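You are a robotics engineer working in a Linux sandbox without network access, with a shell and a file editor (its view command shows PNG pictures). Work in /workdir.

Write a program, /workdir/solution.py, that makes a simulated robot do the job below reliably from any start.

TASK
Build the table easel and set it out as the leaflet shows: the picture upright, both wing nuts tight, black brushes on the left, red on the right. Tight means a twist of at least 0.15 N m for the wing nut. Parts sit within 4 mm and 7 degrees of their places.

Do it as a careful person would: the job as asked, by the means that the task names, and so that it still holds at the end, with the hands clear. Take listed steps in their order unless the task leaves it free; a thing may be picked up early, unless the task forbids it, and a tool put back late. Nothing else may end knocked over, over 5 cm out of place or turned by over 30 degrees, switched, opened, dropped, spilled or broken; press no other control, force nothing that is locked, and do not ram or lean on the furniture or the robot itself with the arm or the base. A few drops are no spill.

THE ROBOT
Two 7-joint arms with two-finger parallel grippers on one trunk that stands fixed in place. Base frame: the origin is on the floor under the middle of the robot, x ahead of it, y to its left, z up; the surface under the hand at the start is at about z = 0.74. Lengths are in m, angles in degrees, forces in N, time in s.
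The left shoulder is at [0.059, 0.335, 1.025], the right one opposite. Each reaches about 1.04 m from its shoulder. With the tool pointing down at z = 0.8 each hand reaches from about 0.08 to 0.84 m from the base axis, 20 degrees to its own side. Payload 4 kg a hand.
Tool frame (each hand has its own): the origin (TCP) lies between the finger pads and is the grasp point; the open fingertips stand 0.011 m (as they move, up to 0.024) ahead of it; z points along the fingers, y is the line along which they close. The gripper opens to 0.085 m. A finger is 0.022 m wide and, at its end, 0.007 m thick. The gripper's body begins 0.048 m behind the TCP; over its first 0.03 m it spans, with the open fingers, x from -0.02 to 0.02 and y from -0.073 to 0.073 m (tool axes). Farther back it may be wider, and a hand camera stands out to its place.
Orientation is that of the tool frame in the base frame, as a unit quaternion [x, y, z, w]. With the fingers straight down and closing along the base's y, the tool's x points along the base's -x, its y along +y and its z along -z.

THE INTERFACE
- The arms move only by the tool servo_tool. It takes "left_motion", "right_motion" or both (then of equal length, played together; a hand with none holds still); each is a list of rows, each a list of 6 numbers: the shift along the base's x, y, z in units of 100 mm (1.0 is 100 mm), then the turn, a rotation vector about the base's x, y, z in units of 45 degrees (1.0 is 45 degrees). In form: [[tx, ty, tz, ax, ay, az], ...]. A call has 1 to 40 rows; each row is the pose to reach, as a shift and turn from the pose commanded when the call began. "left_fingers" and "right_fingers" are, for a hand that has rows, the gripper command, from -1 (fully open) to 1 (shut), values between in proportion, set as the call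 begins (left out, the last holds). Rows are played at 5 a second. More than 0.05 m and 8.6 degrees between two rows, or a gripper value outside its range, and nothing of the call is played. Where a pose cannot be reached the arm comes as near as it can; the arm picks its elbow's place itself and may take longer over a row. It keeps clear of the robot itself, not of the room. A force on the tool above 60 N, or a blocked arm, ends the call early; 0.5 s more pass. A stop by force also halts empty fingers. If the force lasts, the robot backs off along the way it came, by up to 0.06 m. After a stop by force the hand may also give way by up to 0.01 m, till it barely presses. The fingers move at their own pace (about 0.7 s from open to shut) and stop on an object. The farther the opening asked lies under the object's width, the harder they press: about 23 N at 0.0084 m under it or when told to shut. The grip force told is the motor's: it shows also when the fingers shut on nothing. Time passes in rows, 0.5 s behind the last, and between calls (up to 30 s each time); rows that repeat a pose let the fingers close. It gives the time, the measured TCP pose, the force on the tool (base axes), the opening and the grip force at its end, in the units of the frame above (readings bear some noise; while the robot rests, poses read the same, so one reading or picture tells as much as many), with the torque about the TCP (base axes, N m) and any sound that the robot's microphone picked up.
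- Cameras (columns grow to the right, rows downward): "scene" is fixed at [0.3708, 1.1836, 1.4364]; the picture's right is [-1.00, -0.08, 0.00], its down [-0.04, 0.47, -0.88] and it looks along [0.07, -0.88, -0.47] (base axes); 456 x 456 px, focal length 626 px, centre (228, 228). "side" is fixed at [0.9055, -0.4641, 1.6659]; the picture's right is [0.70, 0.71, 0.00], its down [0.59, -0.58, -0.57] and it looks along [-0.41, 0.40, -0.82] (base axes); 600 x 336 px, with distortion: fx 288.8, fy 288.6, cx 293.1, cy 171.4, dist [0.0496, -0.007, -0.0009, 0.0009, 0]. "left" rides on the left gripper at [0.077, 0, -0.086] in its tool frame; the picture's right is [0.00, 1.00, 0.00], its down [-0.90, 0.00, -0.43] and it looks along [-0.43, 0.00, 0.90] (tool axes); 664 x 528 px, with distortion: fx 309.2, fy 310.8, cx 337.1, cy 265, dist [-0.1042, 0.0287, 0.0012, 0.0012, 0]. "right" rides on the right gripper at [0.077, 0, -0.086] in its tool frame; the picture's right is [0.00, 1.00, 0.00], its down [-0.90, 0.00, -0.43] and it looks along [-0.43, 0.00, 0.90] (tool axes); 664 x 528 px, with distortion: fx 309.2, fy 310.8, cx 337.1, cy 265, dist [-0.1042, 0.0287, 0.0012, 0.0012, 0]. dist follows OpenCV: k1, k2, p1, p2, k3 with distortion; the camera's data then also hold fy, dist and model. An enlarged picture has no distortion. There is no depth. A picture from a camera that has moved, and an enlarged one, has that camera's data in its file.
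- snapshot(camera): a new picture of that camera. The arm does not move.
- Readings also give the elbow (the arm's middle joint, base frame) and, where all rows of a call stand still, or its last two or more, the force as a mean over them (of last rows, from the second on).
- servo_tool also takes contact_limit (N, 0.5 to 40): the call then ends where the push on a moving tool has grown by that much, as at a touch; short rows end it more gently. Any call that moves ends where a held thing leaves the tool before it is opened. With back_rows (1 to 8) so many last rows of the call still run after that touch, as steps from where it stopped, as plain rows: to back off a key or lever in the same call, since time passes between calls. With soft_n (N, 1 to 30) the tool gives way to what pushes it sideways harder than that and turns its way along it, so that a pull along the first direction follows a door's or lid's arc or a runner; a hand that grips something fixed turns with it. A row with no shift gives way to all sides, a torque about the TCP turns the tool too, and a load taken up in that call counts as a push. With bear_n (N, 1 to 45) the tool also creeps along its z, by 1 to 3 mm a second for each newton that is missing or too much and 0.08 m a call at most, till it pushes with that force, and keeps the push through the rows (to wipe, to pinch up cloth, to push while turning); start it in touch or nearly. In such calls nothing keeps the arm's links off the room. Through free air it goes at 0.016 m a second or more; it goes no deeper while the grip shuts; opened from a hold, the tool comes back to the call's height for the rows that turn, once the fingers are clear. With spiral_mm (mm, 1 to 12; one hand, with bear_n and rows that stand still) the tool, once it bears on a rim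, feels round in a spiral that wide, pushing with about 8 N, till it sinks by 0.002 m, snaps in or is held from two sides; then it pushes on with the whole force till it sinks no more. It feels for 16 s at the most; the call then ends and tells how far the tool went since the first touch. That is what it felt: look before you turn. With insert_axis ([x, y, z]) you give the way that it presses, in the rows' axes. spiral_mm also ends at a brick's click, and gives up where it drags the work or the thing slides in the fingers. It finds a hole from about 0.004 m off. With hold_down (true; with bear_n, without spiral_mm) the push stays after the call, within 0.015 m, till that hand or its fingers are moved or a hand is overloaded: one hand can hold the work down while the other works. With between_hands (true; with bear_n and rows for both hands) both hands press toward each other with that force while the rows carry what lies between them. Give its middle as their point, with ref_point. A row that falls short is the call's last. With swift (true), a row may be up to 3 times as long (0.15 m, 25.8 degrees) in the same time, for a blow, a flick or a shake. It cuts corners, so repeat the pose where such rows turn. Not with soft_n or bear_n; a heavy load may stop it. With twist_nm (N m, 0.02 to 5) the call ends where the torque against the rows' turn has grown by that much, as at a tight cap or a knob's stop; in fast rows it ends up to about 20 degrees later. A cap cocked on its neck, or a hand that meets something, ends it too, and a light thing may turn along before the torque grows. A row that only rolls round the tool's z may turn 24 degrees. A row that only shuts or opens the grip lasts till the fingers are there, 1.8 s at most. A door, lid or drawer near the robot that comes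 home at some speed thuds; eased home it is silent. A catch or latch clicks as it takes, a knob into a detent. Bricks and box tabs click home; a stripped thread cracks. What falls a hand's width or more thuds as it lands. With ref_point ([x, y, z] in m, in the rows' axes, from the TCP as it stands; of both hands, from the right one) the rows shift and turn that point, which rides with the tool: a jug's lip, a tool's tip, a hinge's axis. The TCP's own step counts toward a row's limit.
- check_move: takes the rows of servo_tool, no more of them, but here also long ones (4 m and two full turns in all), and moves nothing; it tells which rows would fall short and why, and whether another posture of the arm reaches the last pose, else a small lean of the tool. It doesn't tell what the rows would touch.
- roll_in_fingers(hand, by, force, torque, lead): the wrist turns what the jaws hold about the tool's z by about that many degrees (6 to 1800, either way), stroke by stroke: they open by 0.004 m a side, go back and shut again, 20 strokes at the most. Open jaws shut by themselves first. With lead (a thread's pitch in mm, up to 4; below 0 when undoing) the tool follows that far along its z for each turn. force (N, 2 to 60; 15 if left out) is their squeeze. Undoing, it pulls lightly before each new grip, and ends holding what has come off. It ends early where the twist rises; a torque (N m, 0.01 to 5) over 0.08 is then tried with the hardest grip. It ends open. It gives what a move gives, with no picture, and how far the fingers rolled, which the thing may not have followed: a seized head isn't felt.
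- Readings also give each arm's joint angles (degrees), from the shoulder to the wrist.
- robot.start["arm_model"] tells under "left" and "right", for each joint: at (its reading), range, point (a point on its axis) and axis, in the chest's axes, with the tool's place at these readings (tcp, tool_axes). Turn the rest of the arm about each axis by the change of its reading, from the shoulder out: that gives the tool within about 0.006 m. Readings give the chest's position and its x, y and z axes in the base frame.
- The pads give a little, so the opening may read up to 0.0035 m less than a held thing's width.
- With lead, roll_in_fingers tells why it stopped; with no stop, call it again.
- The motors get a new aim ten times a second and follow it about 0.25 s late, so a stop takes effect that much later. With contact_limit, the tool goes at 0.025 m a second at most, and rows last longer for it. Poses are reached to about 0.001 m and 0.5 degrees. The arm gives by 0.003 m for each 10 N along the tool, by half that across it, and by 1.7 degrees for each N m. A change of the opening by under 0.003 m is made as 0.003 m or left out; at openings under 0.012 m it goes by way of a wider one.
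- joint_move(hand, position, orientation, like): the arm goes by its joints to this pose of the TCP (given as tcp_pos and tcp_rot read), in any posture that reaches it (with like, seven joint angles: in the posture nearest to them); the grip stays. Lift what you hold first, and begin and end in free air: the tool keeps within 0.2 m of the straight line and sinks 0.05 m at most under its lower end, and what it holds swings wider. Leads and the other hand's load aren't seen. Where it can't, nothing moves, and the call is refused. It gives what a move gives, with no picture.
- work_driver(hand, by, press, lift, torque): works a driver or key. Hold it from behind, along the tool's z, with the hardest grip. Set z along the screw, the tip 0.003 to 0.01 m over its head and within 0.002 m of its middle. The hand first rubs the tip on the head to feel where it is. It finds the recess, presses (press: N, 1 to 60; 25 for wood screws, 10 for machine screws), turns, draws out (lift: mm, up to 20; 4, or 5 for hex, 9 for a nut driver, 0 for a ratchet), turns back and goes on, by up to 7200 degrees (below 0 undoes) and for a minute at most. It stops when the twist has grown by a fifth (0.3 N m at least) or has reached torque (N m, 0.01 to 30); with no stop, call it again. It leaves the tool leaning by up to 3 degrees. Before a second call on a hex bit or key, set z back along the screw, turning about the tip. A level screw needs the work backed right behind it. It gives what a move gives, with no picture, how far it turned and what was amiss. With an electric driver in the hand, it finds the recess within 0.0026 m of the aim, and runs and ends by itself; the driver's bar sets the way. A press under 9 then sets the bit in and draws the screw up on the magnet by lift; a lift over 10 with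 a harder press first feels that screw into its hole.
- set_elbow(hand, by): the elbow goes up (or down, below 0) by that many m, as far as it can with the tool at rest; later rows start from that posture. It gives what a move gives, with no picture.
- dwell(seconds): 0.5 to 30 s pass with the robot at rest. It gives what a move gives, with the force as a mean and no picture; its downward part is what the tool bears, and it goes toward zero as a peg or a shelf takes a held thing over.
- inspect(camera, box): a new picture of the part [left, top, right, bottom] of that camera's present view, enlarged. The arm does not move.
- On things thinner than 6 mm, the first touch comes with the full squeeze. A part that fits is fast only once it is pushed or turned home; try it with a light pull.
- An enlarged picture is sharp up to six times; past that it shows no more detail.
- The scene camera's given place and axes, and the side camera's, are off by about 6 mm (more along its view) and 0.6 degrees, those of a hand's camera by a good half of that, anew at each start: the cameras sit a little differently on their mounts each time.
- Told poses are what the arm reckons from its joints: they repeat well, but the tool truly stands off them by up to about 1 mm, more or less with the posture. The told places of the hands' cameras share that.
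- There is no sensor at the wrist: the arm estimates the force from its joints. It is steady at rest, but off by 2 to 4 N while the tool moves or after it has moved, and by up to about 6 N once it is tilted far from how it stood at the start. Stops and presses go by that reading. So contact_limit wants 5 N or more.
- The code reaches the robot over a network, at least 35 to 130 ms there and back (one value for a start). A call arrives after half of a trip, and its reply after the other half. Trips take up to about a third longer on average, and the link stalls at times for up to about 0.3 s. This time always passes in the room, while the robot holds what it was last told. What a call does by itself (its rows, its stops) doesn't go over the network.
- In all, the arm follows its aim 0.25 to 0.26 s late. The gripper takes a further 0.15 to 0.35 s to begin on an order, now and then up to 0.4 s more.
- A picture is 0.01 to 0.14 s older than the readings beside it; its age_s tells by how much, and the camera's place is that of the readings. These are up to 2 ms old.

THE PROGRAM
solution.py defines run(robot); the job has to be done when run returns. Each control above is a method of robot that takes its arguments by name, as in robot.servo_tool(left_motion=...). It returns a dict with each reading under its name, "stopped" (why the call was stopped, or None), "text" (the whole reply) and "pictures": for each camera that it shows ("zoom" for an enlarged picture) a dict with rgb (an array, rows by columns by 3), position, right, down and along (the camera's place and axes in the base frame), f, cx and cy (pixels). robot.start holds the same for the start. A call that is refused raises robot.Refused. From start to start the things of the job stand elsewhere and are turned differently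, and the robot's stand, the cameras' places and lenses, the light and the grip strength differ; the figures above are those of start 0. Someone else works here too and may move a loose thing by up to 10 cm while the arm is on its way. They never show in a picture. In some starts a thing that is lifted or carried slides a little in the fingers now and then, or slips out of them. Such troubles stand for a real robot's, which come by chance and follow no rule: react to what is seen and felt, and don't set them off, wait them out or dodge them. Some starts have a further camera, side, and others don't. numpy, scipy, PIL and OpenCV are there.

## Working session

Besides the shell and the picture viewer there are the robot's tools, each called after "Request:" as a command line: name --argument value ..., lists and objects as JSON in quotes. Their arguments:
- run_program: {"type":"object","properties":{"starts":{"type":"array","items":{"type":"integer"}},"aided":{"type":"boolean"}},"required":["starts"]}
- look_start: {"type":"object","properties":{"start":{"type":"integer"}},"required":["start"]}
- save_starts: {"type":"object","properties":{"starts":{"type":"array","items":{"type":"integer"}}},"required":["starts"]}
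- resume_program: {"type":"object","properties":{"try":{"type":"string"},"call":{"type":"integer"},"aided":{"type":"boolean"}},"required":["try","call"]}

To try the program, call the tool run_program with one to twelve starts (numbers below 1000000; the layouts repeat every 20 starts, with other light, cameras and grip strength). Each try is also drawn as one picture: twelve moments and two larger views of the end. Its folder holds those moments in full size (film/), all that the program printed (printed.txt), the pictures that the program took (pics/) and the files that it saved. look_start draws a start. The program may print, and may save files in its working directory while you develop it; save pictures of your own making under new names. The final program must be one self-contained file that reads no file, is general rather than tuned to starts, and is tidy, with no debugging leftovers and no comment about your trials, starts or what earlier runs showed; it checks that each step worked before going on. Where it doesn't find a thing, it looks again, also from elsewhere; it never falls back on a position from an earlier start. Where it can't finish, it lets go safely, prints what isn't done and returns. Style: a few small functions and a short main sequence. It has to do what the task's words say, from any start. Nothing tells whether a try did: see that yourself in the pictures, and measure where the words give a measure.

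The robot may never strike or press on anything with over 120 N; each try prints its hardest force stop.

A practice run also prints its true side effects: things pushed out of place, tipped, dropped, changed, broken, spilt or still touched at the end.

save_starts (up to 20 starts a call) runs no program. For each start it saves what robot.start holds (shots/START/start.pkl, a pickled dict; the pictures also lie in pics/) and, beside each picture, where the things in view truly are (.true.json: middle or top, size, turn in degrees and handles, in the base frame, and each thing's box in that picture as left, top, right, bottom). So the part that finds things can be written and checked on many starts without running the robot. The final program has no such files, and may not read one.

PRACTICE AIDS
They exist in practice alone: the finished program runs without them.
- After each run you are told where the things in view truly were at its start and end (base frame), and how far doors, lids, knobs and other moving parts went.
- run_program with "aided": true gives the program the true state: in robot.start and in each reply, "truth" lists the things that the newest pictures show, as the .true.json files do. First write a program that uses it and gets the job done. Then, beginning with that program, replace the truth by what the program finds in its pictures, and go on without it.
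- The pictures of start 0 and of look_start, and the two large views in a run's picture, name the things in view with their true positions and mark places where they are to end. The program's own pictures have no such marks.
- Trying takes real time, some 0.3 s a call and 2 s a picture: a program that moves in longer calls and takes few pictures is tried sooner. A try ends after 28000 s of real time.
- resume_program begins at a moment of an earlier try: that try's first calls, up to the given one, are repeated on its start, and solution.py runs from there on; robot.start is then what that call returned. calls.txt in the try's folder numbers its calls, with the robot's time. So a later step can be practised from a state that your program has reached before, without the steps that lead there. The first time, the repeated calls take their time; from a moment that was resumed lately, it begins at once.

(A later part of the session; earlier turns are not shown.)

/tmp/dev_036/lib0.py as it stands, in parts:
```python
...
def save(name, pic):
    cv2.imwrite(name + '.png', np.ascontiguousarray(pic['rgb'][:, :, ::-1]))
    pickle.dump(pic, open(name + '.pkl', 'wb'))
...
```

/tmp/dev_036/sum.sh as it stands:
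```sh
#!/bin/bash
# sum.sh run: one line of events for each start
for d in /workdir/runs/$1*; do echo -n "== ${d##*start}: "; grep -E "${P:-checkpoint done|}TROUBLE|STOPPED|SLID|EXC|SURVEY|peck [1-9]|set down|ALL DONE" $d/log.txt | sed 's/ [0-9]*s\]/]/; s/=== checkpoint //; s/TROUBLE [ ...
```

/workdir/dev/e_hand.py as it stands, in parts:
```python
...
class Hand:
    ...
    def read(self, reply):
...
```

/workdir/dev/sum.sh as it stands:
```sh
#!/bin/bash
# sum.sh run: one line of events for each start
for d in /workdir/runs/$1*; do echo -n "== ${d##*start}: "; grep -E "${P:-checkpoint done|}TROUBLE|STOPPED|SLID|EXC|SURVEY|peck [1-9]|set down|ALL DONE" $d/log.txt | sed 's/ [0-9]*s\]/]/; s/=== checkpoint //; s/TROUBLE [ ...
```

```bash
cd /workdir; cat dev/b_view.py; grep -n "def scan" -A22 dev/e_hand.py
```

```text
# ----------------------------------------------------------------------------------------------
# Pictures, and fitting shapes to the edges in them
# ----------------------------------------------------------------------------------------------
class View:
    """A picture with its lens. mount holds the correction of its camera's told pose."""

    def __init__(self, picture, mount, screens=NO_BOXES):
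        self.rgb = np.asarray(picture['rgb'])
        self.size = self.rgb.shape[1::-1]
        self.focal = np.array([picture['f'], picture.get('fy', picture['f'])])
        self.centre = np.array([picture['cx'], picture['cy']]) - 0.5
        self.dist = np.array(picture.get('dist', np.zeros(5)), float)
        self.told = shift(*picture['position'])
        axes = np.array([picture[key] for key in ('right', 'down', 'along')], float).T
        self.told[:3, :3] = Rotation.from_matrix(axes).as_matrix()
        self.mount = mount
        self.screens = screens
        self.tone = cv2.GaussianBlur(np.log(self.rgb.astype(np.float32) + 25), (0, 0), 0.8)

    @property
    def pose(self):
        return self.told @ nudge(self.mount)

    def grey(self):
        """The colour that most of the picture's plain, light surfaces have."""
        colours = self.rgb[::4, ::4].reshape(-1, 3) + 4.0
        plain = (colours.max(axis=1) < 1.3 * colours.min(axis=1)) & (colours.min(axis=1) > 60)
        return np.median(colours[plain] if plain.any() else colours, axis=0)

    def project(self, points):
        """Pixels of points of the base frame; far outside the picture for those behind the camera."""
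        local = carry(inv(self.pose), points)
        depth = np.maximum(local[..., 2], 1e-3)
        x, y = np.clip(local[..., 0] / depth, -2, 2), np.clip(local[..., 1] / depth, -2, 2)
        k1, k2, p1, p2, k3 = self.dist
        r2 = x * x + y * y
        gain = 1 + r2 * (k1 + r2 * (k2 + r2 * k3))
        bent = (x * gain + 2 * p1 * x * y + p2 * (r2 + 2 * x * x), y * gain + p1 * (r2 + 2 * y * y) + 2 * p2 * x * y)
        return np.stack(bent, -1) * self.focal + self.centre

    def rays(self, pixels):
        lens = np.array([[self.focal[0], 0, self.centre[0]], [0, self.focal[1], self.centre[1]], [0, 0, 1]])
        flat = cv2.undistortPoints(np.array(pixels, float).reshape(-1, 1, 2), lens, self.dist)[:, 0]
        return unit(np.c_[flat, np.ones(len(flat))] @ self.pose[:3, :3].T)

    def inside(self, pixels, border=3):
        return np.all((pixels >= border) & (pixels < np.array(self.size) - 1 - border), axis=-1)

    def sample(self, image, pixels):
        """The image's values at an array of pixels of two or three dimensions."""
        grid = np.asarray(pixels, np.float32)
        grid = grid[None] if grid.ndim == 2 else grid
        values = cv2.remap(image, grid[..., 0], grid[..., 1], cv2.INTER_LINEAR, borderMode=cv2.BORDER_REPLICATE)
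        return values[0] if np.ndim(pixels) == 2 else values

    def contour(self, shape, pose, screens=NO_BOXES):
        """The shape's edge points that this view shows: points and tangents in the shape's frame."""
        eye = place_of(self.pose)
        points, tangents, facing = shape.contour(carry(inv(pose), eye))
        world = carry(pose, points)
        index = np.flatnonzero(facing & self.inside(self.project(world)))
        index = index[~hidden(eye, world[index], np.concatenate([pose @ shape.boxes, self.screens, screens]))]
        return points[index], tangents[index]

    def trace(self, pose, points, tangents):
        """Pixels of edge points, the edges' normals in the picture, and the pixels that a mm makes there."""
        pixels = self.project(carry(pose, points))
        along = unit(self.project(carry(pose, points + 0.2 * MM * tangents)) - pixels)
        scale = self.focal[0] * MM / np.linalg.norm(carry(pose, points) - place_of(self.pose), axis=-1)
        return pixels, along[..., ::-1] * (1, -1), scale

    def find_edges(self, pixels, normals, reach):
        """Looks along each normal for the edge that is strongest and near: its offset in pixels and its strength."""
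        span = int(np.ceil(np.max(reach, initial=2))) + 2
        steps = np.arange(-span, span + 0.1, 0.5)
        line = pixels[:, None] + steps[None, :, None] * normals[:, None]
        along = (normals[:, ::-1] * (1, -1))[:, None]
        profile = sum(self.sample(self.tone, line + k * along) for k in (-1.5, 0, 1.5)) / 3
        slope = np.linalg.norm(profile[:, 4:] - profile[:, :-4], axis=2)
        steps = steps[3:-3]
        left, middle, right = slope[:, :-2], slope[:, 1:-1], slope[:, 2:]
        peak = (middle >= left) & (middle > right) & (np.abs(steps) <= reach[:, None])
        merit = peak * np.minimum(middle, 0.35) * np.exp(-0.5 * (steps / (0.7 * reach[:, None])) ** 2)
        best = np.arange(len(pixels)), merit.argmax(axis=1)
        bend = np.minimum(left[best] - 2 * middle[best] + right[best], -1e-6)
        offset = steps[best[1]] + np.clip(0.25 * (left[best] - right[best]) / bend, -0.5, 0.5)
        return offset, middle[best] * peak[best]

    def contrast(self, shape, pose, changes, blur, screens=NO_BOXES):
        """How well the picture's edges, give or take blur mm, suit the shape at each pose @ change."""
        points, tangents = self.contour(shape, pose, screens)
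        if len(points) < 8:
            return np.zeros(len(changes))
        pick = np.unique(np.linspace(0, len(points) - 1, 160).astype(int))
        ends = np.stack([points[pick], points[pick] + MM * tangents[pick]])
        gap = max(1.0, blur * np.median(self.trace(pose, points, tangents)[2]))
        scores = []
        for some in np.array_split(pose @ changes, len(changes) // 2000 + 1):
            pixels, ahead = self.project(np.einsum('mij,enj->emni', some[:, :3, :3], ends) + some[:, None, :3, 3])
            across = unit(ahead - pixels)[..., ::-1] * (gap, -gap)
            step = np.linalg.norm(self.sample(self.tone, pixels + across) - self.sample(self.tone, pixels - across), axis=2)
            scores.append((np.minimum(step, 0.45) * self.inside(pixels)).mean(axis=1))
        return np.concatenate(scores) / 0.45


def grid(*ranges):
    """Small poses: every mix of the six ranges (half width, step), as for nudge; None leaves one out."""
    axes = [np.arange(-r[0], r[0] + 1e-6, r[1]) if r else [0.0] for r in ranges + (None,) * (6 - len(ranges))]
    mixes = np.stack(np.meshgrid(*axes), -1).reshape(-1, 6)
    poses = np.tile(np.eye(4), (len(mixes), 1, 1))
    poses[:, :3, :3] = Rotation.from_rotvec(mixes[:, 3:], degrees=True).as_matrix()
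    poses[:, :3, 3] = mixes[:, :3] * MM
    return poses


def candidates(views, shape, pose, changes, blur, screens=NO_BOXES, count=3):
    """The few distinct poses among pose @ changes that suit the views best, each with a score from 0 to 1."""
    scores = np.mean([view.contrast(shape, pose, changes, blur, screens) for view in views], axis=0)
    corners = np.einsum('mij,nj->mni', changes[:, :3], np.c_[corners_of(shape.boxes[:2]), np.ones(8 * len(shape.boxes[:2]))])
    found = []
    while len(found) < count and scores.max() >= 0:
        best = scores.argmax()
        found.append((pose @ changes[best], scores[best]))
        scores[np.linalg.norm(corners - corners[best], axis=2).max(axis=1) < 2.5 * blur * MM] = -1
    return found


def search(views, shape, pose, changes, blur, screens=NO_BOXES):
    return candidates(views, shape, pose, changes, blur, screens, 1)[0]


def edge_errors(view, shape, pose, reach, screens):
    """How far the picture's edges lie off the shape's, in mm, and how that changes with its pose, the camera's and its size."""
    points, tangents = view.contour(shape, pose, screens)
    if len(points) < 2:
        return np.zeros(0), np.zeros((0, 13)), np.zeros(0), np.zeros(0, bool)
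    pixels, normals, scale = view.trace(pose, points, tangents)
    offset, strength = view.find_edges(pixels, normals, np.maximum(reach * scale, 2))
    steps = [nudge(step) for step in 0.01 * np.eye(6)]
    poses = [pose @ step for step in steps] + [view.pose @ inv(step) @ inv(view.pose) @ pose for step in steps]
    middle, growth = points.mean(axis=0), 1 + 0.01 * MM / np.linalg.norm(points.std(axis=0))
    poses.append(pose @ shift(*middle) @ np.diag([growth, growth, growth, 1]) @ shift(*-middle))
    slopes = np.stack([((view.project(carry(other, points)) - pixels) * normals).sum(axis=1) for other in poses], 1)
    return offset / scale, 100 * slopes / scale[:, None], np.hypot(0.12, 0.3 / scale), strength > 0.05


def refine(views, shape, pose, spread, reaches=(3, 2, 1, 0.7), screens=NO_BOXES, fingers=None):
    """Fits the pose to the views' edges; spread is how far off it may be, in mm and degrees, as for nudge.

    Given the shape of the fingers in the views, it fits the mount that they share too. Gives the pose and
    the share of the shape's edges that the views bear out."""
    spread = np.maximum(np.r_[spread, np.repeat((3, 0.5), 3) * bool(fingers), 0.2], 1e-3)
    total, support = np.zeros(13), 0.0
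    for reach in reaches:
        found = [edge_errors(view, shape, pose @ nudge(total[:6]), reach, screens) for view in views]
        for view in views if fingers else ():
            found.append(edge_errors(view, fingers, view.told @ inv(CAMERA), reach, NO_BOXES))
            found[-1][1][:, [0, 1, 2, 3, 4, 5, 12]] = 0
        errors, slopes, noise, seen = map(np.concatenate, zip(*found))
        if len(errors) < 6:
            return pose, 0.0
        trust = seen / noise ** 2 * min(1, (60 if fingers else 12) * len(views) / len(errors))
        step = np.zeros(13)
        for width in [0.7] * 3 + [0.3] * 5:
            weights = trust / (1 + ((errors - slopes @ step) / np.maximum(width * reach, 1.5 * noise)) ** 2) ** 2
            step = np.linalg.solve(slopes.T @ (slopes * weights[:, None]) + np.diag(spread ** -2),
                                   slopes.T @ (weights * errors) - total / spread ** 2)
        total[:12] += step[:12]
        if fingers:
            views[0].mount += step[6:12]
        support = np.mean(seen & (np.abs(errors - slopes @ step) < 0.25 + 1.5 * noise))
    return pose @ nudge(total[:6]), support


def backing(views, shape, pose, rival, screens):
    """The share of the shape's edges that the views bear out, among those that a rival pose would have elsewhere."""
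    errors, slopes, noise, seen = map(np.concatenate, zip(*[edge_errors(view, shape, pose, 0.7, screens) for view in views]))
    change = inv(pose) @ rival
    telling = np.abs(slopes[:, :6] @ np.r_[place_of(change) / MM, turn_of(change)]) > 1
    return (seen & (np.abs(errors) < 0.25 + 1.5 * noise))[telling].sum() / max(telling.sum(), 10)


def relocate(views, shape, pose, spread, changes, screens=NO_BOXES):
    """Like refine, but it also tries whether the shape has made one of the changes."""
    best, support = refine(views, shape, pose, spread, screens=screens)
    for guess, _ in candidates(views, shape, pose, changes, 1.2, screens) if support < 0.97 else ():
        other, better = refine(views, shape, guess, spread, (2, 1, 0.7), screens)
        if better > support and backing(views, shape, other, best, screens) > backing(views, shape, best, other, screens) + 0.25:
            best, support = other, better
    return best, support


def stereo(first, second, third):
    """The points that two views from a small step apart show sharply and that a third bears out.

    Gives rows of place, and colour over the table's grey."""
    way = carry(inv(first.pose), place_of(second.pose))
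    down = unit(np.cross(Z, way))
    pixels = np.stack(np.meshgrid(np.arange(-380, 380), np.arange(-380, 380), [300]), -1)[:, :, 0]
    rays = pixels / 300 @ np.array([unit(way), down, np.cross(unit(way), down)]) @ first.pose[:3, :3].T
    spots = [view.project(place_of(view.pose) + rays) for view in (first, second)]
    tones = [view.sample(view.tone, spot) for view, spot in zip((first, second), spots)]
    matcher = cv2.StereoSGBM_create(0, 80, 5, 600, 2400, 1, 31, 15, 80, 1, cv2.STEREO_SGBM_MODE_HH)
    shifts = matcher.compute(*[np.clip((tone - 3.2) * 104, 0, 255).astype(np.uint8) for tone in tones]) / 16
    points = place_of(first.pose) + rays * 300 * np.linalg.norm(way) / np.maximum(shifts, 1)[..., None]
    grain, misfit = (cv2.blur(np.abs(tones[0] - other).max(axis=2), (5, 5))
                     for other in (np.roll(tones[0], 2, axis=1), third.sample(third.tone, third.project(points))))
    sure = (shifts > 8) & (cv2.morphologyEx(shifts, cv2.MORPH_GRADIENT, np.ones((5, 5))) < 1.2) & first.inside(spots[0], 6)
    sure &= (grain > 0.06) & (misfit < 0.7 * grain + 0.02)
    points, colours = points[sure], (first.sample(first.rgb, spots[0])[sure] + 4.0) / first.grey
    return np.c_[points, colours][second.inside(second.project(points), 6) & (distance_to(first.screens, points) > 0.04)]
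395:    def scan(self):
396-        """Three views, each a small step from the first."""
397-        camera, views = self.pose @ CAMERA, [self.look()]
398-        for step in (shift(x=0.04), shift(y=0.04)):
399-            self.travel(camera @ step @ inv(CAMERA))
400-            views.append(self.look())
401-        return views
402-
403-    def rise_to(self, x, y, z):
404-        """Goes to that place, pointing down."""
405-        self.travel_to_easiest([shift(x, y, z) @ pointing(self.yaw + more, 0) for more in (0, 25, -25, 60, -60)])
406-
407-    def park(self):
408-        """Takes the hand out of the other's way."""
409-        place = np.array([0.38, 0.45 * SIDES[self.side], 1.1])
410-        if np.linalg.norm(place_of(self.pose) - place) > 0.03:
411-            self.rise_to(*place)
```

```bash
cd /workdir; python3 -c "
from PIL import Image
import json
fs=['1118_zoom','1123_zoom','1129_zoom','1136_zoom','1139_left','1140_left','1142_left','1144_left']
im=Image.new('RGB',(1600,700))
for i,f in enumerate(fs):
    p=Image.open('runs/037_start108/pics/%s.png'%f); p.thumbnail((400,350)); im.paste(p,((i%4)*400,(i//4)*350)); print(f,open('runs/037_start108/pics/%s.json'%f).read()[:300].replace('\n',''))
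im.save('/tmp/a.png')"; for d in runs/037_*; do echo $d $(stat -c '%y' $d/printed.txt | cut -c12-19) $(stat -c '%y' $d | cut -c12-19) $(cat $d/printed.txt | tr '\n' ' ') $(du -m $d/dev.pkl 2>/dev/null| cut -f1); done; df -h /workdir | tail -1; free -m
```

```text
1118_zoom {"position": [0.2826, 0.0338, 0.9389], "right": [1.0, -0.0049, 0.0006], "down": [-0.0048, -0.9767, 0.2148], "along": [-0.0005, -0.2147, -0.9767], "f": 1400.8, "cx": 325.8, "cy": 227.6, "age_s": 0.038}
1123_zoom {"position": [0.2826, 0.0466, 0.9306], "right": [1.0, -0.0047, 0.0003], "down": [-0.0046, -0.9766, 0.2151], "along": [-0.0007, -0.2151, -0.9766], "f": 868.9, "cx": 325.4, "cy": 48.7, "age_s": 0.036}
1129_zoom {"position": [0.4094, 0.1443, 1.0101], "right": [-0.9827, -0.0952, 0.159], "down": [-0.0059, 0.8737, 0.4865], "along": [-0.1852, 0.4772, -0.8591], "f": 1416.2, "cx": 359.1, "cy": 555.2, "age_s": 0.017}
1136_zoom {"position": [0.398, 0.2948, 1.0212], "right": [0.9827, 0.0883, -0.1626], "down": [0.1424, -0.922, 0.36], "along": [-0.1181, -0.377, -0.9187], "f": 1391.0, "cx": 342.2, "cy": 554.6, "age_s": 0.028}
1139_left {"position": [0.3448, 0.347, 1.1242], "right": [0.8509, -0.4961, 0.173], "down": [-0.5218, -0.7592, 0.3892], "along": [-0.0618, -0.4214, -0.9048], "f": 309.2, "cx": 337.1, "cy": 265.0, "fy": 310.8, "dist": [-0.1042, 0.0287, 0.0012, 0.0012, 0], "model": "radial", "age_s": 0.03}
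1140_left {"position": [0.3448, 0.347, 1.1242], "right": [0.8509, -0.496, 0.1729], "down": [-0.5217, -0.7593, 0.3892], "along": [-0.0618, -0.4214, -0.9048], "f": 309.2, "cx": 337.1, "cy": 265.0, "fy": 310.8, "dist": [-0.1042, 0.0287, 0.0012, 0.0012, 0], "model": "radial", "age_s": 0.046}
1142_left {"position": [0.3791, 0.3269, 1.131], "right": [0.8512, -0.4955, 0.1728], "down": [-0.5213, -0.7598, 0.3888], "along": [-0.0614, -0.421, -0.905], "f": 309.2, "cx": 337.1, "cy": 265.0, "fy": 310.8, "dist": [-0.1042, 0.0287, 0.0012, 0.0012, 0], "model": "radial", "age_s": 0.029}
1144_left {"position": [0.3238, 0.3168, 1.1397], "right": [0.8514, -0.4953, 0.1727], "down": [-0.5209, -0.7598, 0.3891], "along": [-0.0615, -0.4213, -0.9048], "f": 309.2, "cx": 337.1, "cy": 265.0, "fy": 310.8, "dist": [-0.1042, 0.0287, 0.0012, 0.0012, 0], "model": "radial", "age_s": 0.023}
runs/037_start102 01:19:20 01:19:59 all done [1376 2191s] real 3.48e+03 cpu 191 197
runs/037_start103 01:26:57 01:27:33 all done [1363 2251s] real 3.9e+03 cpu 341 228
runs/037_start106 01:31:34 01:32:10 all done [1412 2433s] real 4.22e+03 cpu 479 214
runs/037_start108 00:21:50 01:15:23
runs/037_start109 01:30:30 01:31:07 all done [1398 2373s] real 4.15e+03 cpu 431 212
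runs/037_start111 01:43:27 01:44:09 all done [1479 2739s] real 4.89e+03 cpu 814 329
runs/037_start112 01:31:01 01:31:37 all done [1449 2461s] real 4.15e+03 cpu 436 226
runs/037_start114 01:20:04 01:20:41 all done [1325 2118s] real 3.51e+03 cpu 279 284
runs/037_start116 01:18:57 01:19:36 all done [1338 2174s] real 3.46e+03 cpu 285 211
runs/037_start117 01:39:01 01:39:44 all done [1595 2940s] real 4.65e+03 cpu 579 288
runs/037_start118 01:38:08 01:38:46 all done [1380 2501s] real 4.59e+03 cpu 609 248
runs/037_start80 01:38:37 01:39:18 all done [1470 2762s] real 4.62e+03 cpu 630 280
/dev/vda        252G   15G   67G  18% /
               total        used        free      shared  buff/cache   available
Mem:            3984         295        3750          13         124        3689
Swap:              0           0           0
```

View /tmp/a.png

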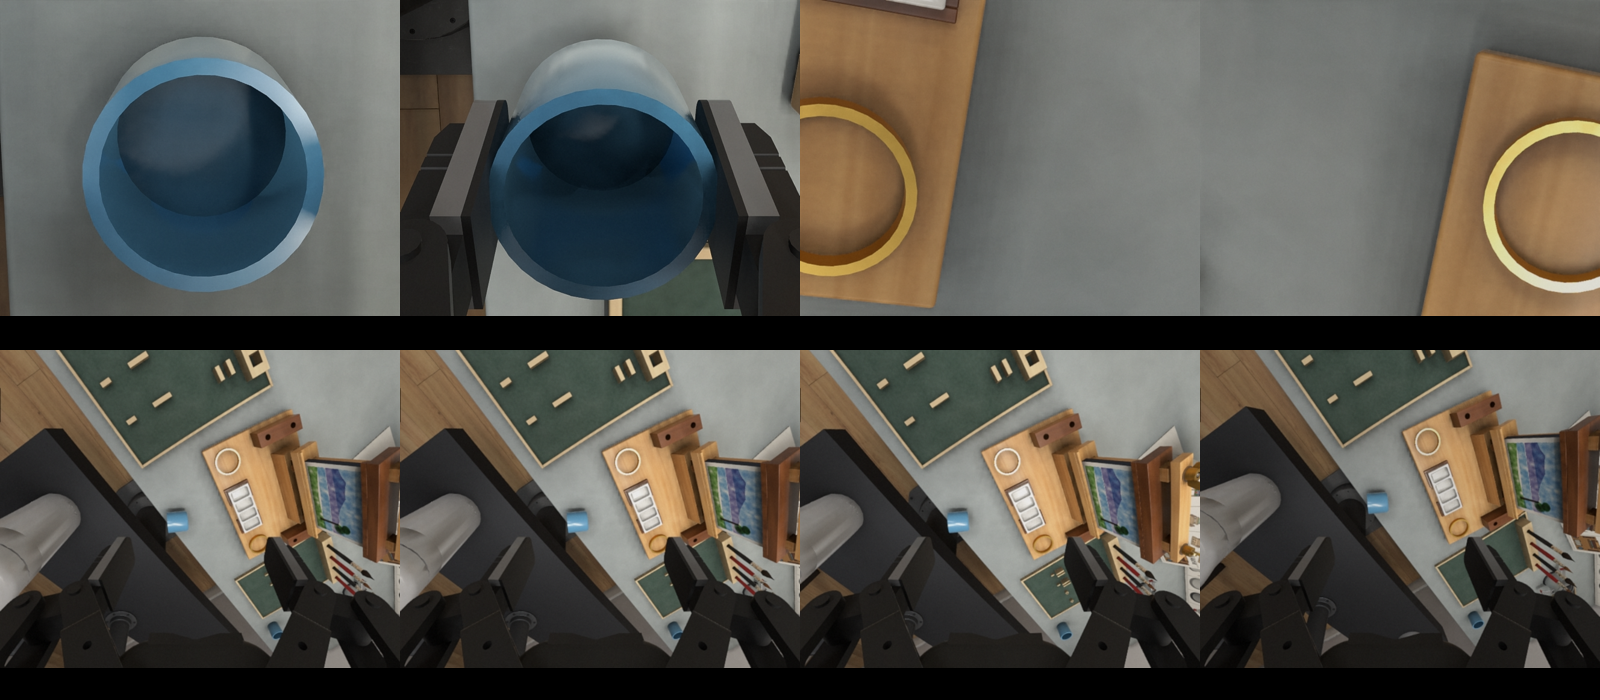

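```bash
cd /workdir; cat dev/e_hand.py
```

```text
# ----------------------------------------------------------------------------------------------
# The hands and what stands around them
# ----------------------------------------------------------------------------------------------
ROOM = 0.018        # the least gap to things on a way through the air
SLIDE = 0.015       # and that much more under a load, which may slide in the fingers
LOOK_LEANS = (10, 25, -10, 40)      # how the wrist may lean toward the shoulder for a look, the best first


class Trouble(Exception):
    """A step did not work."""


class Lost(Trouble):
    """A part is not where it was thought to be."""

    def __init__(self, part):
        super().__init__(f'the {part.kind} is not where it was')
        self.part = part


class Missing(Trouble):
    """A part is nowhere to be seen."""


class Cramped(Trouble):
    """An arm finds no clear way."""


class Part:
    def __init__(self, kind, pose):
        self.kind, self.pose, self.shape = kind, pose, SHAPES[kind]
        self.seat = None        # once it is built in, its place in the base's frame
        self.fast = False       # whether it has been checked there
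        self.lay = pose         # where it was last at rest
        self.colour = None
        self.failed = []        # grips that did not work on it

    @property
    def middle(self):
        corners = corners_of(self.shape.boxes)
        return carry(self.pose, (corners.min(axis=0) + corners.max(axis=0)) / 2)

    @property
    def boxes(self):
        return self.pose @ self.shape.boxes


class Bench:
    """All that is known of the table."""

    def __init__(self, robot):
        self.parts, self.lost = [], []
        self.finds = []                     # the kinds and places of what searches have turned up
        self.strays = np.zeros((0, 6))      # points in the scans, with their colours, that no part accounts for
        self.gaps = np.zeros(0)             # how near to each of them a part has been
        self.clutter = NO_BOXES
        self.table = Shape().solid((0, -1000, 640), (1300, 1000, 740)).boxes
        self.hands = {side: Hand(robot, side, self) for side in SIDES}

    def add(self, part):
        self.parts.append(part)
        self.note(self.strays, self.gaps)

    def all(self, kind):
        return [part for part in self.parts if part.kind == kind]

    @property
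    def base(self):
        return self.all('base')[0]

    def seated(self, seat):
        return next((part for part in self.parts if np.array_equal(part.seat, seat)), None)

    @property
    def built(self):
        """The base, the uprights on it, and then the other parts that are in their seats."""
        seated = [part for part in self.parts if part.seat is not None]
        return [self.base] + sorted(seated, key=lambda part: part.kind != 'upright')

    def screens(self, *but):
        """The boxes of the parts that are at rest, which may hide things from a camera."""
        but += tuple(hand.load for hand in self.hands.values())
        return np.concatenate([NO_BOXES] + [part.boxes for part in self.parts if part not in but])

    def things(self, *but):
        return np.concatenate([self.screens(*but), self.table, self.clutter])

    def obstacles(self, hand):
        return np.concatenate([self.things(), hand.other.boxes()])

    def floor(self, points, *but):
        """The height of whatever would bear a thing laid down at each of the points."""
        heights = np.full(len(points), TABLE)
        for box in self.screens(*but):
            top = box[2, 3] + np.abs(box[2, :3]).max()
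            if top < TABLE + 0.065:
                heights[(distance_to([box], np.c_[points[:, :2], np.full(len(points), box[2, 3])]) < MM) & (heights < top)] = top
        return heights

    def distances(self, points):
        """How far each point lies from the nearest part, the trays' bare floors aside."""
        return distance_to([box for part in self.parts for box in part.boxes[part.kind in PACKED:]], points[:, :3])

    def note(self, points, gaps=np.inf):
        """Keeps the points that no part accounts for, and makes columns to keep clear of where they crowd."""
        gaps = np.minimum(gaps, self.distances(points))
        self.strays, self.gaps, points = points[gaps > 0.005], gaps[gaps > 0.005], points[gaps > 0.025]
        if self.parts:
            points = points[distance_to([self.base.boxes[0] @ np.diag([1, 1, 30, 1])], points[:, :3]) > 0.01]
        voxels, counts = np.unique(np.floor((points[:, :3] - TABLE * Z) / 0.015), axis=0, return_counts=True)
        heights = {(x, y): z for x, y, z in voxels[counts > 30] if z > 0}
        self.clutter = np.array([at(15 * x + 7.5, 15 * y + 7.5, TABLE / MM) @ np.diag([0.0075, 0.0075, 0.015 * (z + 1), 1])
                                 for (x, y), z in heights.items()]).reshape(-1, 4, 4)

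    def tops(self, *but):
        """Points on the things that are tall enough to be in a forearm's way."""
        corners = corners_of(self.things(*but))
        return np.unique(np.round(corners[corners[:, 2] > TABLE + 0.15] / 0.03), axis=0) * 0.03


class Hand:
    """One arm with its gripper and camera. pose is where the tool is meant to be, felt where it reads."""

    def __init__(self, robot, side, bench):
        self.robot, self.side, self.bench = robot, side, bench
        self.chain = Chain(robot.start, side)
        self.mount, self.bias = np.zeros(6), np.eye(4)
        self.lens = View(robot.start['pictures'][side], self.mount)
        self.load = None                        # the part in the fingers
        self.hold = self.taken = None           # its pose in the tool's frame: now, and as it was taken
        self.width = 0.0                        # the opening as it was taken
        self.blind = False                      # whether it has turned in the fingers, so that its pose is unknown
        self.misses = 0                         # how often the hand has failed to put it in
        self.bearable = BEARABLE
        self.read(robot.start)
        self.pose = self.felt

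    @property
    def other(self):
        return self.bench.hands['left' if self.side == 'right' else 'right']

    @property
    def felt(self):
        return self.told @ self.bias

    def boxes(self):
        """The gripper in the base frame."""
        return self.felt @ gripper_boxes(round(self.opening, 3))

    def read(self, reply):
        self.told = shift(*reply[self.side + '_tcp_pos'])
        self.told[:3, :3] = Rotation.from_quat(reply[self.side + '_tcp_rot']).as_matrix()
        self.joints = np.array(reply[self.side + '_joint angles'], float)
        self.force = np.array(reply[self.side + '_ft_force'], float)
        self.torque = np.array(reply[self.side + '_ft_torque'], float)
        self.opening = reply[self.side + '_opening']
        if self.load:
            self.load.pose = self.felt @ self.hold
            if self.opening < self.width - 3.5 * MM or 'left the tool' in (reply['stopped'] or ''):
                self.feel_for_load()

    def feel_for_load(self):
        """Finds out whether the load has slipped out of the fingers or has only turned in them."""
        part, self.load = self.load, None
        self.read(self.robot.dwell(seconds=1.5))
        self.pose = self.felt
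        if self.opening < 1.2 * MM:
            raise Lost(part)
        self.pick_up(part, self.hold, blind=True)
        raise Trouble(f'the {part.kind} has turned in the fingers')

    def pick_up(self, part, hold, blind):
        self.load, self.hold, self.taken, self.width, self.blind, self.misses = part, hold, hold, self.opening, blind, 0

    @property
    def grip(self):
        """The grip that the hand has on its load."""
        return types.SimpleNamespace(pose=inv(self.hold), width=self.width, open=self.width + 9 * MM, blind=self.blind)

    def let_go(self):
        self.load = None
        self.fingers(self.width + 9 * MM)

    def back_off(self, distance):
        """Draws the fingers back along themselves."""
        start = self.felt if apart(self.pose, self.felt)[0] > 3 * MM else self.pose
        self.follow(line(start, start @ shift(z=-0.015), 0.005) + line(start @ shift(z=-0.015), start @ shift(z=-distance), 0.015))
        self.pose = self.felt

    def follow(self, poses, **options):
        """Plays one row for each pose. Gives the reason if it was stopped."""
        for first in range(0, len(poses), 40):
            some = poses[first:first + 40]
            rows = [[*(place_of(pose) - place_of(self.pose)) * 10, *turn_of(pose @ inv(self.pose)) / 45] for pose in some]
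            try:
                reply = self.robot.servo_tool(**{self.side + '_motion': np.round(rows, 6).tolist()}, **options)
            except self.robot.Refused as refusal:
                raise Trouble(str(refusal)) from refusal
            self.read(reply)
            astray = reply['stopped'] or 'bear_n' in options or 'soft_n' in options
            self.pose = self.felt if astray else some[-1]
            if reply['stopped']:
                return reply['stopped']
        return None

    def go(self, *poses, step=0.025, **options):
        return self.follow(path_through([self.pose, *poses], step)[1:] + [poses[-1]], **options)

    def aim(self, pose):
        """Goes to a pose nearby, and then makes up for what the arm is off by."""
        for _ in range(3):
            self.go(pose, step=0.004)
            if apart(self.felt, pose)[0] < 0.6 * MM:
                break
            self.settle()

    def creep(self, pose, way, step, limit):
        """Goes along the way to the pose, unless it is held up twice on end by limit N. Gives the way that is left."""
        left, stalls = (place_of(pose) - place_of(self.felt)) @ way, 0
        for _ in range(12):
            stop = self.go(moved(pose, -max(left - 1.5 * MM, 0) * way), pose, step=step, contact_limit=limit)
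            before, left = left, (place_of(pose) - place_of(self.felt)) @ way
            stalls = stalls + 1 if left > before - 1.2 * MM else 0
            trace('  creep', left * 1000, stop and 'stop', self.force)
            if not stop or left < 1.2 * MM or stalls > 1:
                break
        return left

    def fingers(self, opening):
        command = float(np.clip(1 - 2 * opening / FULL_OPENING, -1, 1))
        self.follow([self.pose], **{self.side + '_fingers': command})

    def look(self, points=None):
        """A new picture from this hand's camera, enlarged about the points if they fill little of it."""
        box = None
        if points is not None:
            self.lens.told = self.felt @ CAMERA
            pixels = self.lens.project(points)
            middle, half = (pixels.max(axis=0) + pixels.min(axis=0)) / 2, np.ptp(pixels, axis=0) / 2 + 12
            half = np.array(self.lens.size) / 2 * max(0.2, *(2 * half / self.lens.size))
            if half[0] < 0.4 * self.lens.size[0]:
                middle = np.clip(middle, half, self.lens.size - half)
                box = [int(value) for value in (*middle - half, *middle + half)]
        if box:
            picture = self.robot.inspect(camera=self.side, box=box)['pictures']['zoom']
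        else:
            picture = self.robot.snapshot(camera=self.side)['pictures'][self.side]
        view = View(picture, self.mount)
        self.bias = inv(self.told) @ view.told @ inv(CAMERA)
        self.settle()
        view.screens = np.concatenate([self.boxes()[:11], self.other.boxes()])
        if self.load:
            self.load.pose = self.felt @ self.hold
        return view

    def look_past_load(self, points=None):
        """Like look, for fitting other things than the load."""
        view = self.look(points)
        if self.load:
            view.screens = np.concatenate([view.screens, self.load.boxes])
        return view

    def settle(self):
        """With the tool in free air, brings the pose that it is meant to have nearer to the one that it has."""
        distance, angle = apart(self.pose, self.felt)
        self.pose = self.felt if distance > 2 * MM or angle > 0.8 else line(self.pose, self.felt, distance / 3.5 + 1e-9)[0]

    def travel(self, goal, then=(), short=False):
        """Takes the tool to the goal by a clear way, in a posture that lets it go on through the poses in then.

        With short it stays in free air, before the last straight piece."""
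        for ahead in (None, 0.42, 0.55):
            if ahead:
                self.rise_to(ahead, 0.25 * SIDES[self.side], 1.12)
            route = self.best_route(goal, then)
            if route:
                return self.drive(*route[:2], route[2][:1] if short else route[2])
        raise Cramped('there is no clear way for the arm')

    def drive(self, leave, posture, arrive):
        """Servoes through some poses, swings to the posture if there is one, and servoes through the others."""
        if posture is None:
            stop = self.follow(leave + arrive + arrive[-1:])
        else:
            stop = self.follow(leave) or self.swing(posture) or self.go(arrive[0]) or self.follow(arrive[1:] + arrive[-1:])
        if stop or apart(self.felt, arrive[-1])[0] > max(6 * MM, self.gap_finder()(self.felt) * 2):
            self.pose = self.felt
            trace('short', arrive[-1], self.felt, self.joints, posture)
            raise Trouble(stop or 'the arm fell short')
        self.settle()

    def best_route(self, goal, then=()):
        """The first route that is about as good as can be, else the best of them, else None."""
        self.mind_surroundings()
        wanted = self.chain.postures_for([goal, *then], self.joints)
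        if not wanted:
            raise Trouble('the arm cannot reach there')
        best = np.inf, None
        for cost, route in itertools.islice(self.routes(goal, then, wanted), 60):
            best = min(best, (cost, route), key=lambda option: option[0])
            if best[0] < wanted[0][0] + 0.6:
                break
        return best[1]

    def routes(self, goal, then, wanted):
        """Clear routes to the goal with their costs, the shortest first."""
        chain, gap = self.chain, self.gap_finder(SLIDE)
        limit = max(self.bearable, chain.strain(self.joints[None])[0] + 1)
        onward = path_through([goal, *then], 0.1, 20)
        outs = [(out, *chain.track(self.joints, line(self.pose, out, 0.03), limit)) for out in self.ways_out(self.pose)]
        pairs = itertools.product([out[:2] for out in outs if np.isfinite(out[2][0])], self.ways_out(goal))
        for (out, start), back in sorted(pairs, key=lambda pair: length_of([self.pose, pair[0][0], pair[1], goal])):
            leave = [] if out is self.pose else line(self.pose, out, 0.02) + [out]
            arrive = [back] if back is goal else [back] + line(back, goal, 0.02)
            if all(gap(pose) > ROOM for pose in line(out, back, 0.015, 4)):
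                end, strain = chain.track(start, line(out, back, 0.04) + arrive, limit)
                cost = 0.02 * strain[0] + chain.track(end, onward)[1][0]
                yield cost, (leave + line(out, back, 0.04), None, arrive)
            for cost, posture in wanted:
                end, strain = chain.track(posture, line(goal, back, 0.03))
                postures = np.linspace(start[0], end[0], int(np.abs(end - start).max() / 2) + 2)
                if max(strain[0], *chain.strain(postures)) < limit and all(gap(pose) > ROOM for pose in chain.forward(postures)[0]):
                    yield cost + 0.02 * strain[0] + 0.3, (leave, end[0], arrive)

    def mind_surroundings(self):
        self.chain.avoid = np.concatenate([self.other.chain.column, self.other.chain.limbs(self.other.joints)[0]])
        self.chain.tops = self.bench.tops()

    def gap_finder(self, slid=0.0):
        """A function that tells how near to things the gripper and its load, if it slid down, come with the tool at a pose."""
        gripper, obstacles = gripper_boxes(round(self.opening, 3)), self.bench.obstacles(self)
        load = self.hold @ self.load.shape.boxes if self.load else NO_BOXES
        return lambda pose: clearance(np.concatenate([pose @ gripper, pose @ load, moved(pose, -slid * Z) @ load]), obstacles, ROOM + MM)

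    def ways_out(self, pose):
        """Poses in free air that the tool gets to in a straight line without coming nearer to anything."""
        gap, air = self.gap_finder(), self.gap_finder(SLIDE)
        least, found = min(gap(pose) - 1.5 * MM, 0.011), [pose] * bool(air(pose) > ROOM)
        for way in unit([Z, Z - X, Z - 0.2 * X, Z - pose[:3, 2], -pose[:3, 2], Z + 0.3 * Y, Z - 0.3 * Y]):
            for step in range(1, 27):
                out = moved(pose, 0.01 * step * way)
                if gap(out) < least:
                    break
                if step in (4, 8, 15, 26) and air(out) > ROOM and all(apart(out, other)[0] > 0.035 for other in found):
                    found.append(out)
        return found

    def swing(self, posture):
        """Moves the joints straight to the posture, a piece at a time."""
        for step in np.linspace(self.joints, posture, int(np.abs(posture - self.joints).max() / 50) + 2)[1:]:
            pose = self.chain.forward(step)[0][0]
            try:
                reply = self.robot.joint_move(hand=self.side, position=place_of(pose).tolist(), like=step.tolist(),
                                              orientation=Rotation.from_matrix(pose[:3, :3]).as_quat().tolist())
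            except self.robot.Refused as refusal:
                trace('refused', refusal, self.joints, step)
                return str(refusal)
            self.read(reply)
            self.pose = self.felt
            if reply['stopped']:
                return reply['stopped']
        return None

    def travel_to_easiest(self, goals, flaw=lambda goal: 0):
        """Goes to one of the goals; the earlier ones in the list are the better."""
        self.mind_surroundings()
        gap = self.gap_finder(SLIDE)
        goals = [goal for goal in goals if gap(goal) > ROOM]
        costs = [self.chain.effort([goal], self.joints) + 0.03 * rank + 3 * flaw(goal) for rank, goal in enumerate(goals)]
        for rank in np.argsort(costs)[:min(5, np.isfinite(costs).sum())]:
            route = self.best_route(goals[rank])
            if route:
                return self.drive(*route)
        raise Cramped('there is no room for the hand')

    @property
    def yaw(self):
        return yaw_of(self.pose @ ry(180))

    def go_and_look(self, target, distance, yaws=None, leans=LOOK_LEANS, points=None, unlike=None):
        """A view of the target from about that distance, the wrist leant toward the shoulder, unlike another view."""
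        yaws = self.yaw + np.array([0, 35, -35, 80, -80, 180]) if yaws is None else yaws
        axis = unit(np.cross(Z, self.chain.points[1] - target))
        eye = place_of(CAMERA) + distance * unit((-0.26, 0, 0.97))
        goals = [shift(*target) @ turn(axis * lean) @ pointing(yaw, 0) @ shift(*-eye) for lean in leans for yaw in yaws]
        things = self.bench.screens()
        eyes = [place_of(goal @ CAMERA) for goal in goals]
        self.travel_to_easiest([goal for goal, eye in zip(goals, eyes)
                                if not (unlike and np.linalg.norm(eye - place_of(unlike.pose)) < 0.35 * distance)],
                               lambda goal: hidden(place_of(goal @ CAMERA), around(shift(*target + 0.015 * Z), 0.012), things).mean())
        return self.look_past_load(points)

    def scan(self):
        """Three views, each a small step from the first."""
        camera, views = self.pose @ CAMERA, [self.look()]
        for step in (shift(x=0.04), shift(y=0.04)):
            self.travel(camera @ step @ inv(CAMERA))
            views.append(self.look())
        return views

    def rise_to(self, x, y, z):
        """Goes to that place, pointing down."""
        self.travel_to_easiest([shift(x, y, z) @ pointing(self.yaw + more, 0) for more in (0, 25, -25, 60, -60)])

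    def park(self):
        """Takes the hand out of the other's way."""
        place = np.array([0.38, 0.45 * SIDES[self.side], 1.1])
        if np.linalg.norm(place_of(self.pose) - place) > 0.03:
            self.rise_to(*place)
```

```bash
cd /workdir; W=1300 bash dev/sum.sh 037 2>/dev/null | sed 's/[0-9]* done [a-z]*\( bar\| rail\)\?\(x[0-9]\)\?; //g'
```

```text
== 102: 202 peck; 413 SLID; 417 peckx2; 434 SLID; 438 peck; 520 SLID; 674 peckx7; 891 set down nut; 1375 ALL DONE

== 103: 247 T there is no room for the hand; 578 set down nut; 826 set down nutx2; 1137 peck; 1362 ALL DONE

== 106: 428 set down clamp bar; 586 set down nut; 829 set down nut; 835 T nut LOSTx2; 894 set down nutx2; 1411 ALL DONE

== 108: 
== 109: 131 peck; 170 peck; 546 T nut LOSTx2; 631 T nut has turned in the fingers; 636 set down nut; 640 T nut LOST; 865 T nut has turned in the fingers; 872 set down nutx2; 1394 ALL DONE

== 111: 136 peck; 536 T nut LOSTx3; 631 set down nut; 634 T nut LOST; 663 set down nut; 671 T nut LOST; 696 T nut has turned in the fingers; 703 set down nut; 706 T nut LOST; 943 set down nut; 946 T nut LOSTx2; 999 set down nut; 1478 ALL DONE

== 112: 471 peckx6; 613 T nut LOST; 693 set down nut; 920 set down nut; 923 T nut LOST; 1445 ALL DONE

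== 114: 528 T nut LOST; 576 set down nut; 829 set down nut; 1027 T nut is not where it should be; 1321 ALL DONE

== 116: 588 T nut has turned in the fingers; 594 set down nut; 604 T nut LOST; 868 set down nut; 1334 ALL DONE

== 117: 137 peckx6; 226 peck; 284 T peg LOST; 413 set down peg; 578 T clamp bar LOST; 731 T nut LOST; 750 set down nut; 969 T nut LOSTx4; 1040 SLID; 1052 set down nut; 1062 T nut LOST; 1097 set down nut; 1369 T pot LOST; 1591 ALL DONE

== 118: 144 peck; 180 peck; 432 SLID; 549 T nut LOSTx2; 591 set down nut; 594 T nut LOST; 615 T nut has turned in the fingers; 623 set down nut; 629 T nut LOST; 650 set down nut; 874 T nut LOST; 900 set down nut; 1235 T it found no way there; nothing moved; 1379 ALL DONE

== 80: 131 peck; 541 set down nut; 764 T nut LOST; 836 set down nut; 839 T nut LOSTx3; 916 set down nut; 924 T nut LOSTx2; 1010 set down nut; 1469 ALL DONE
```

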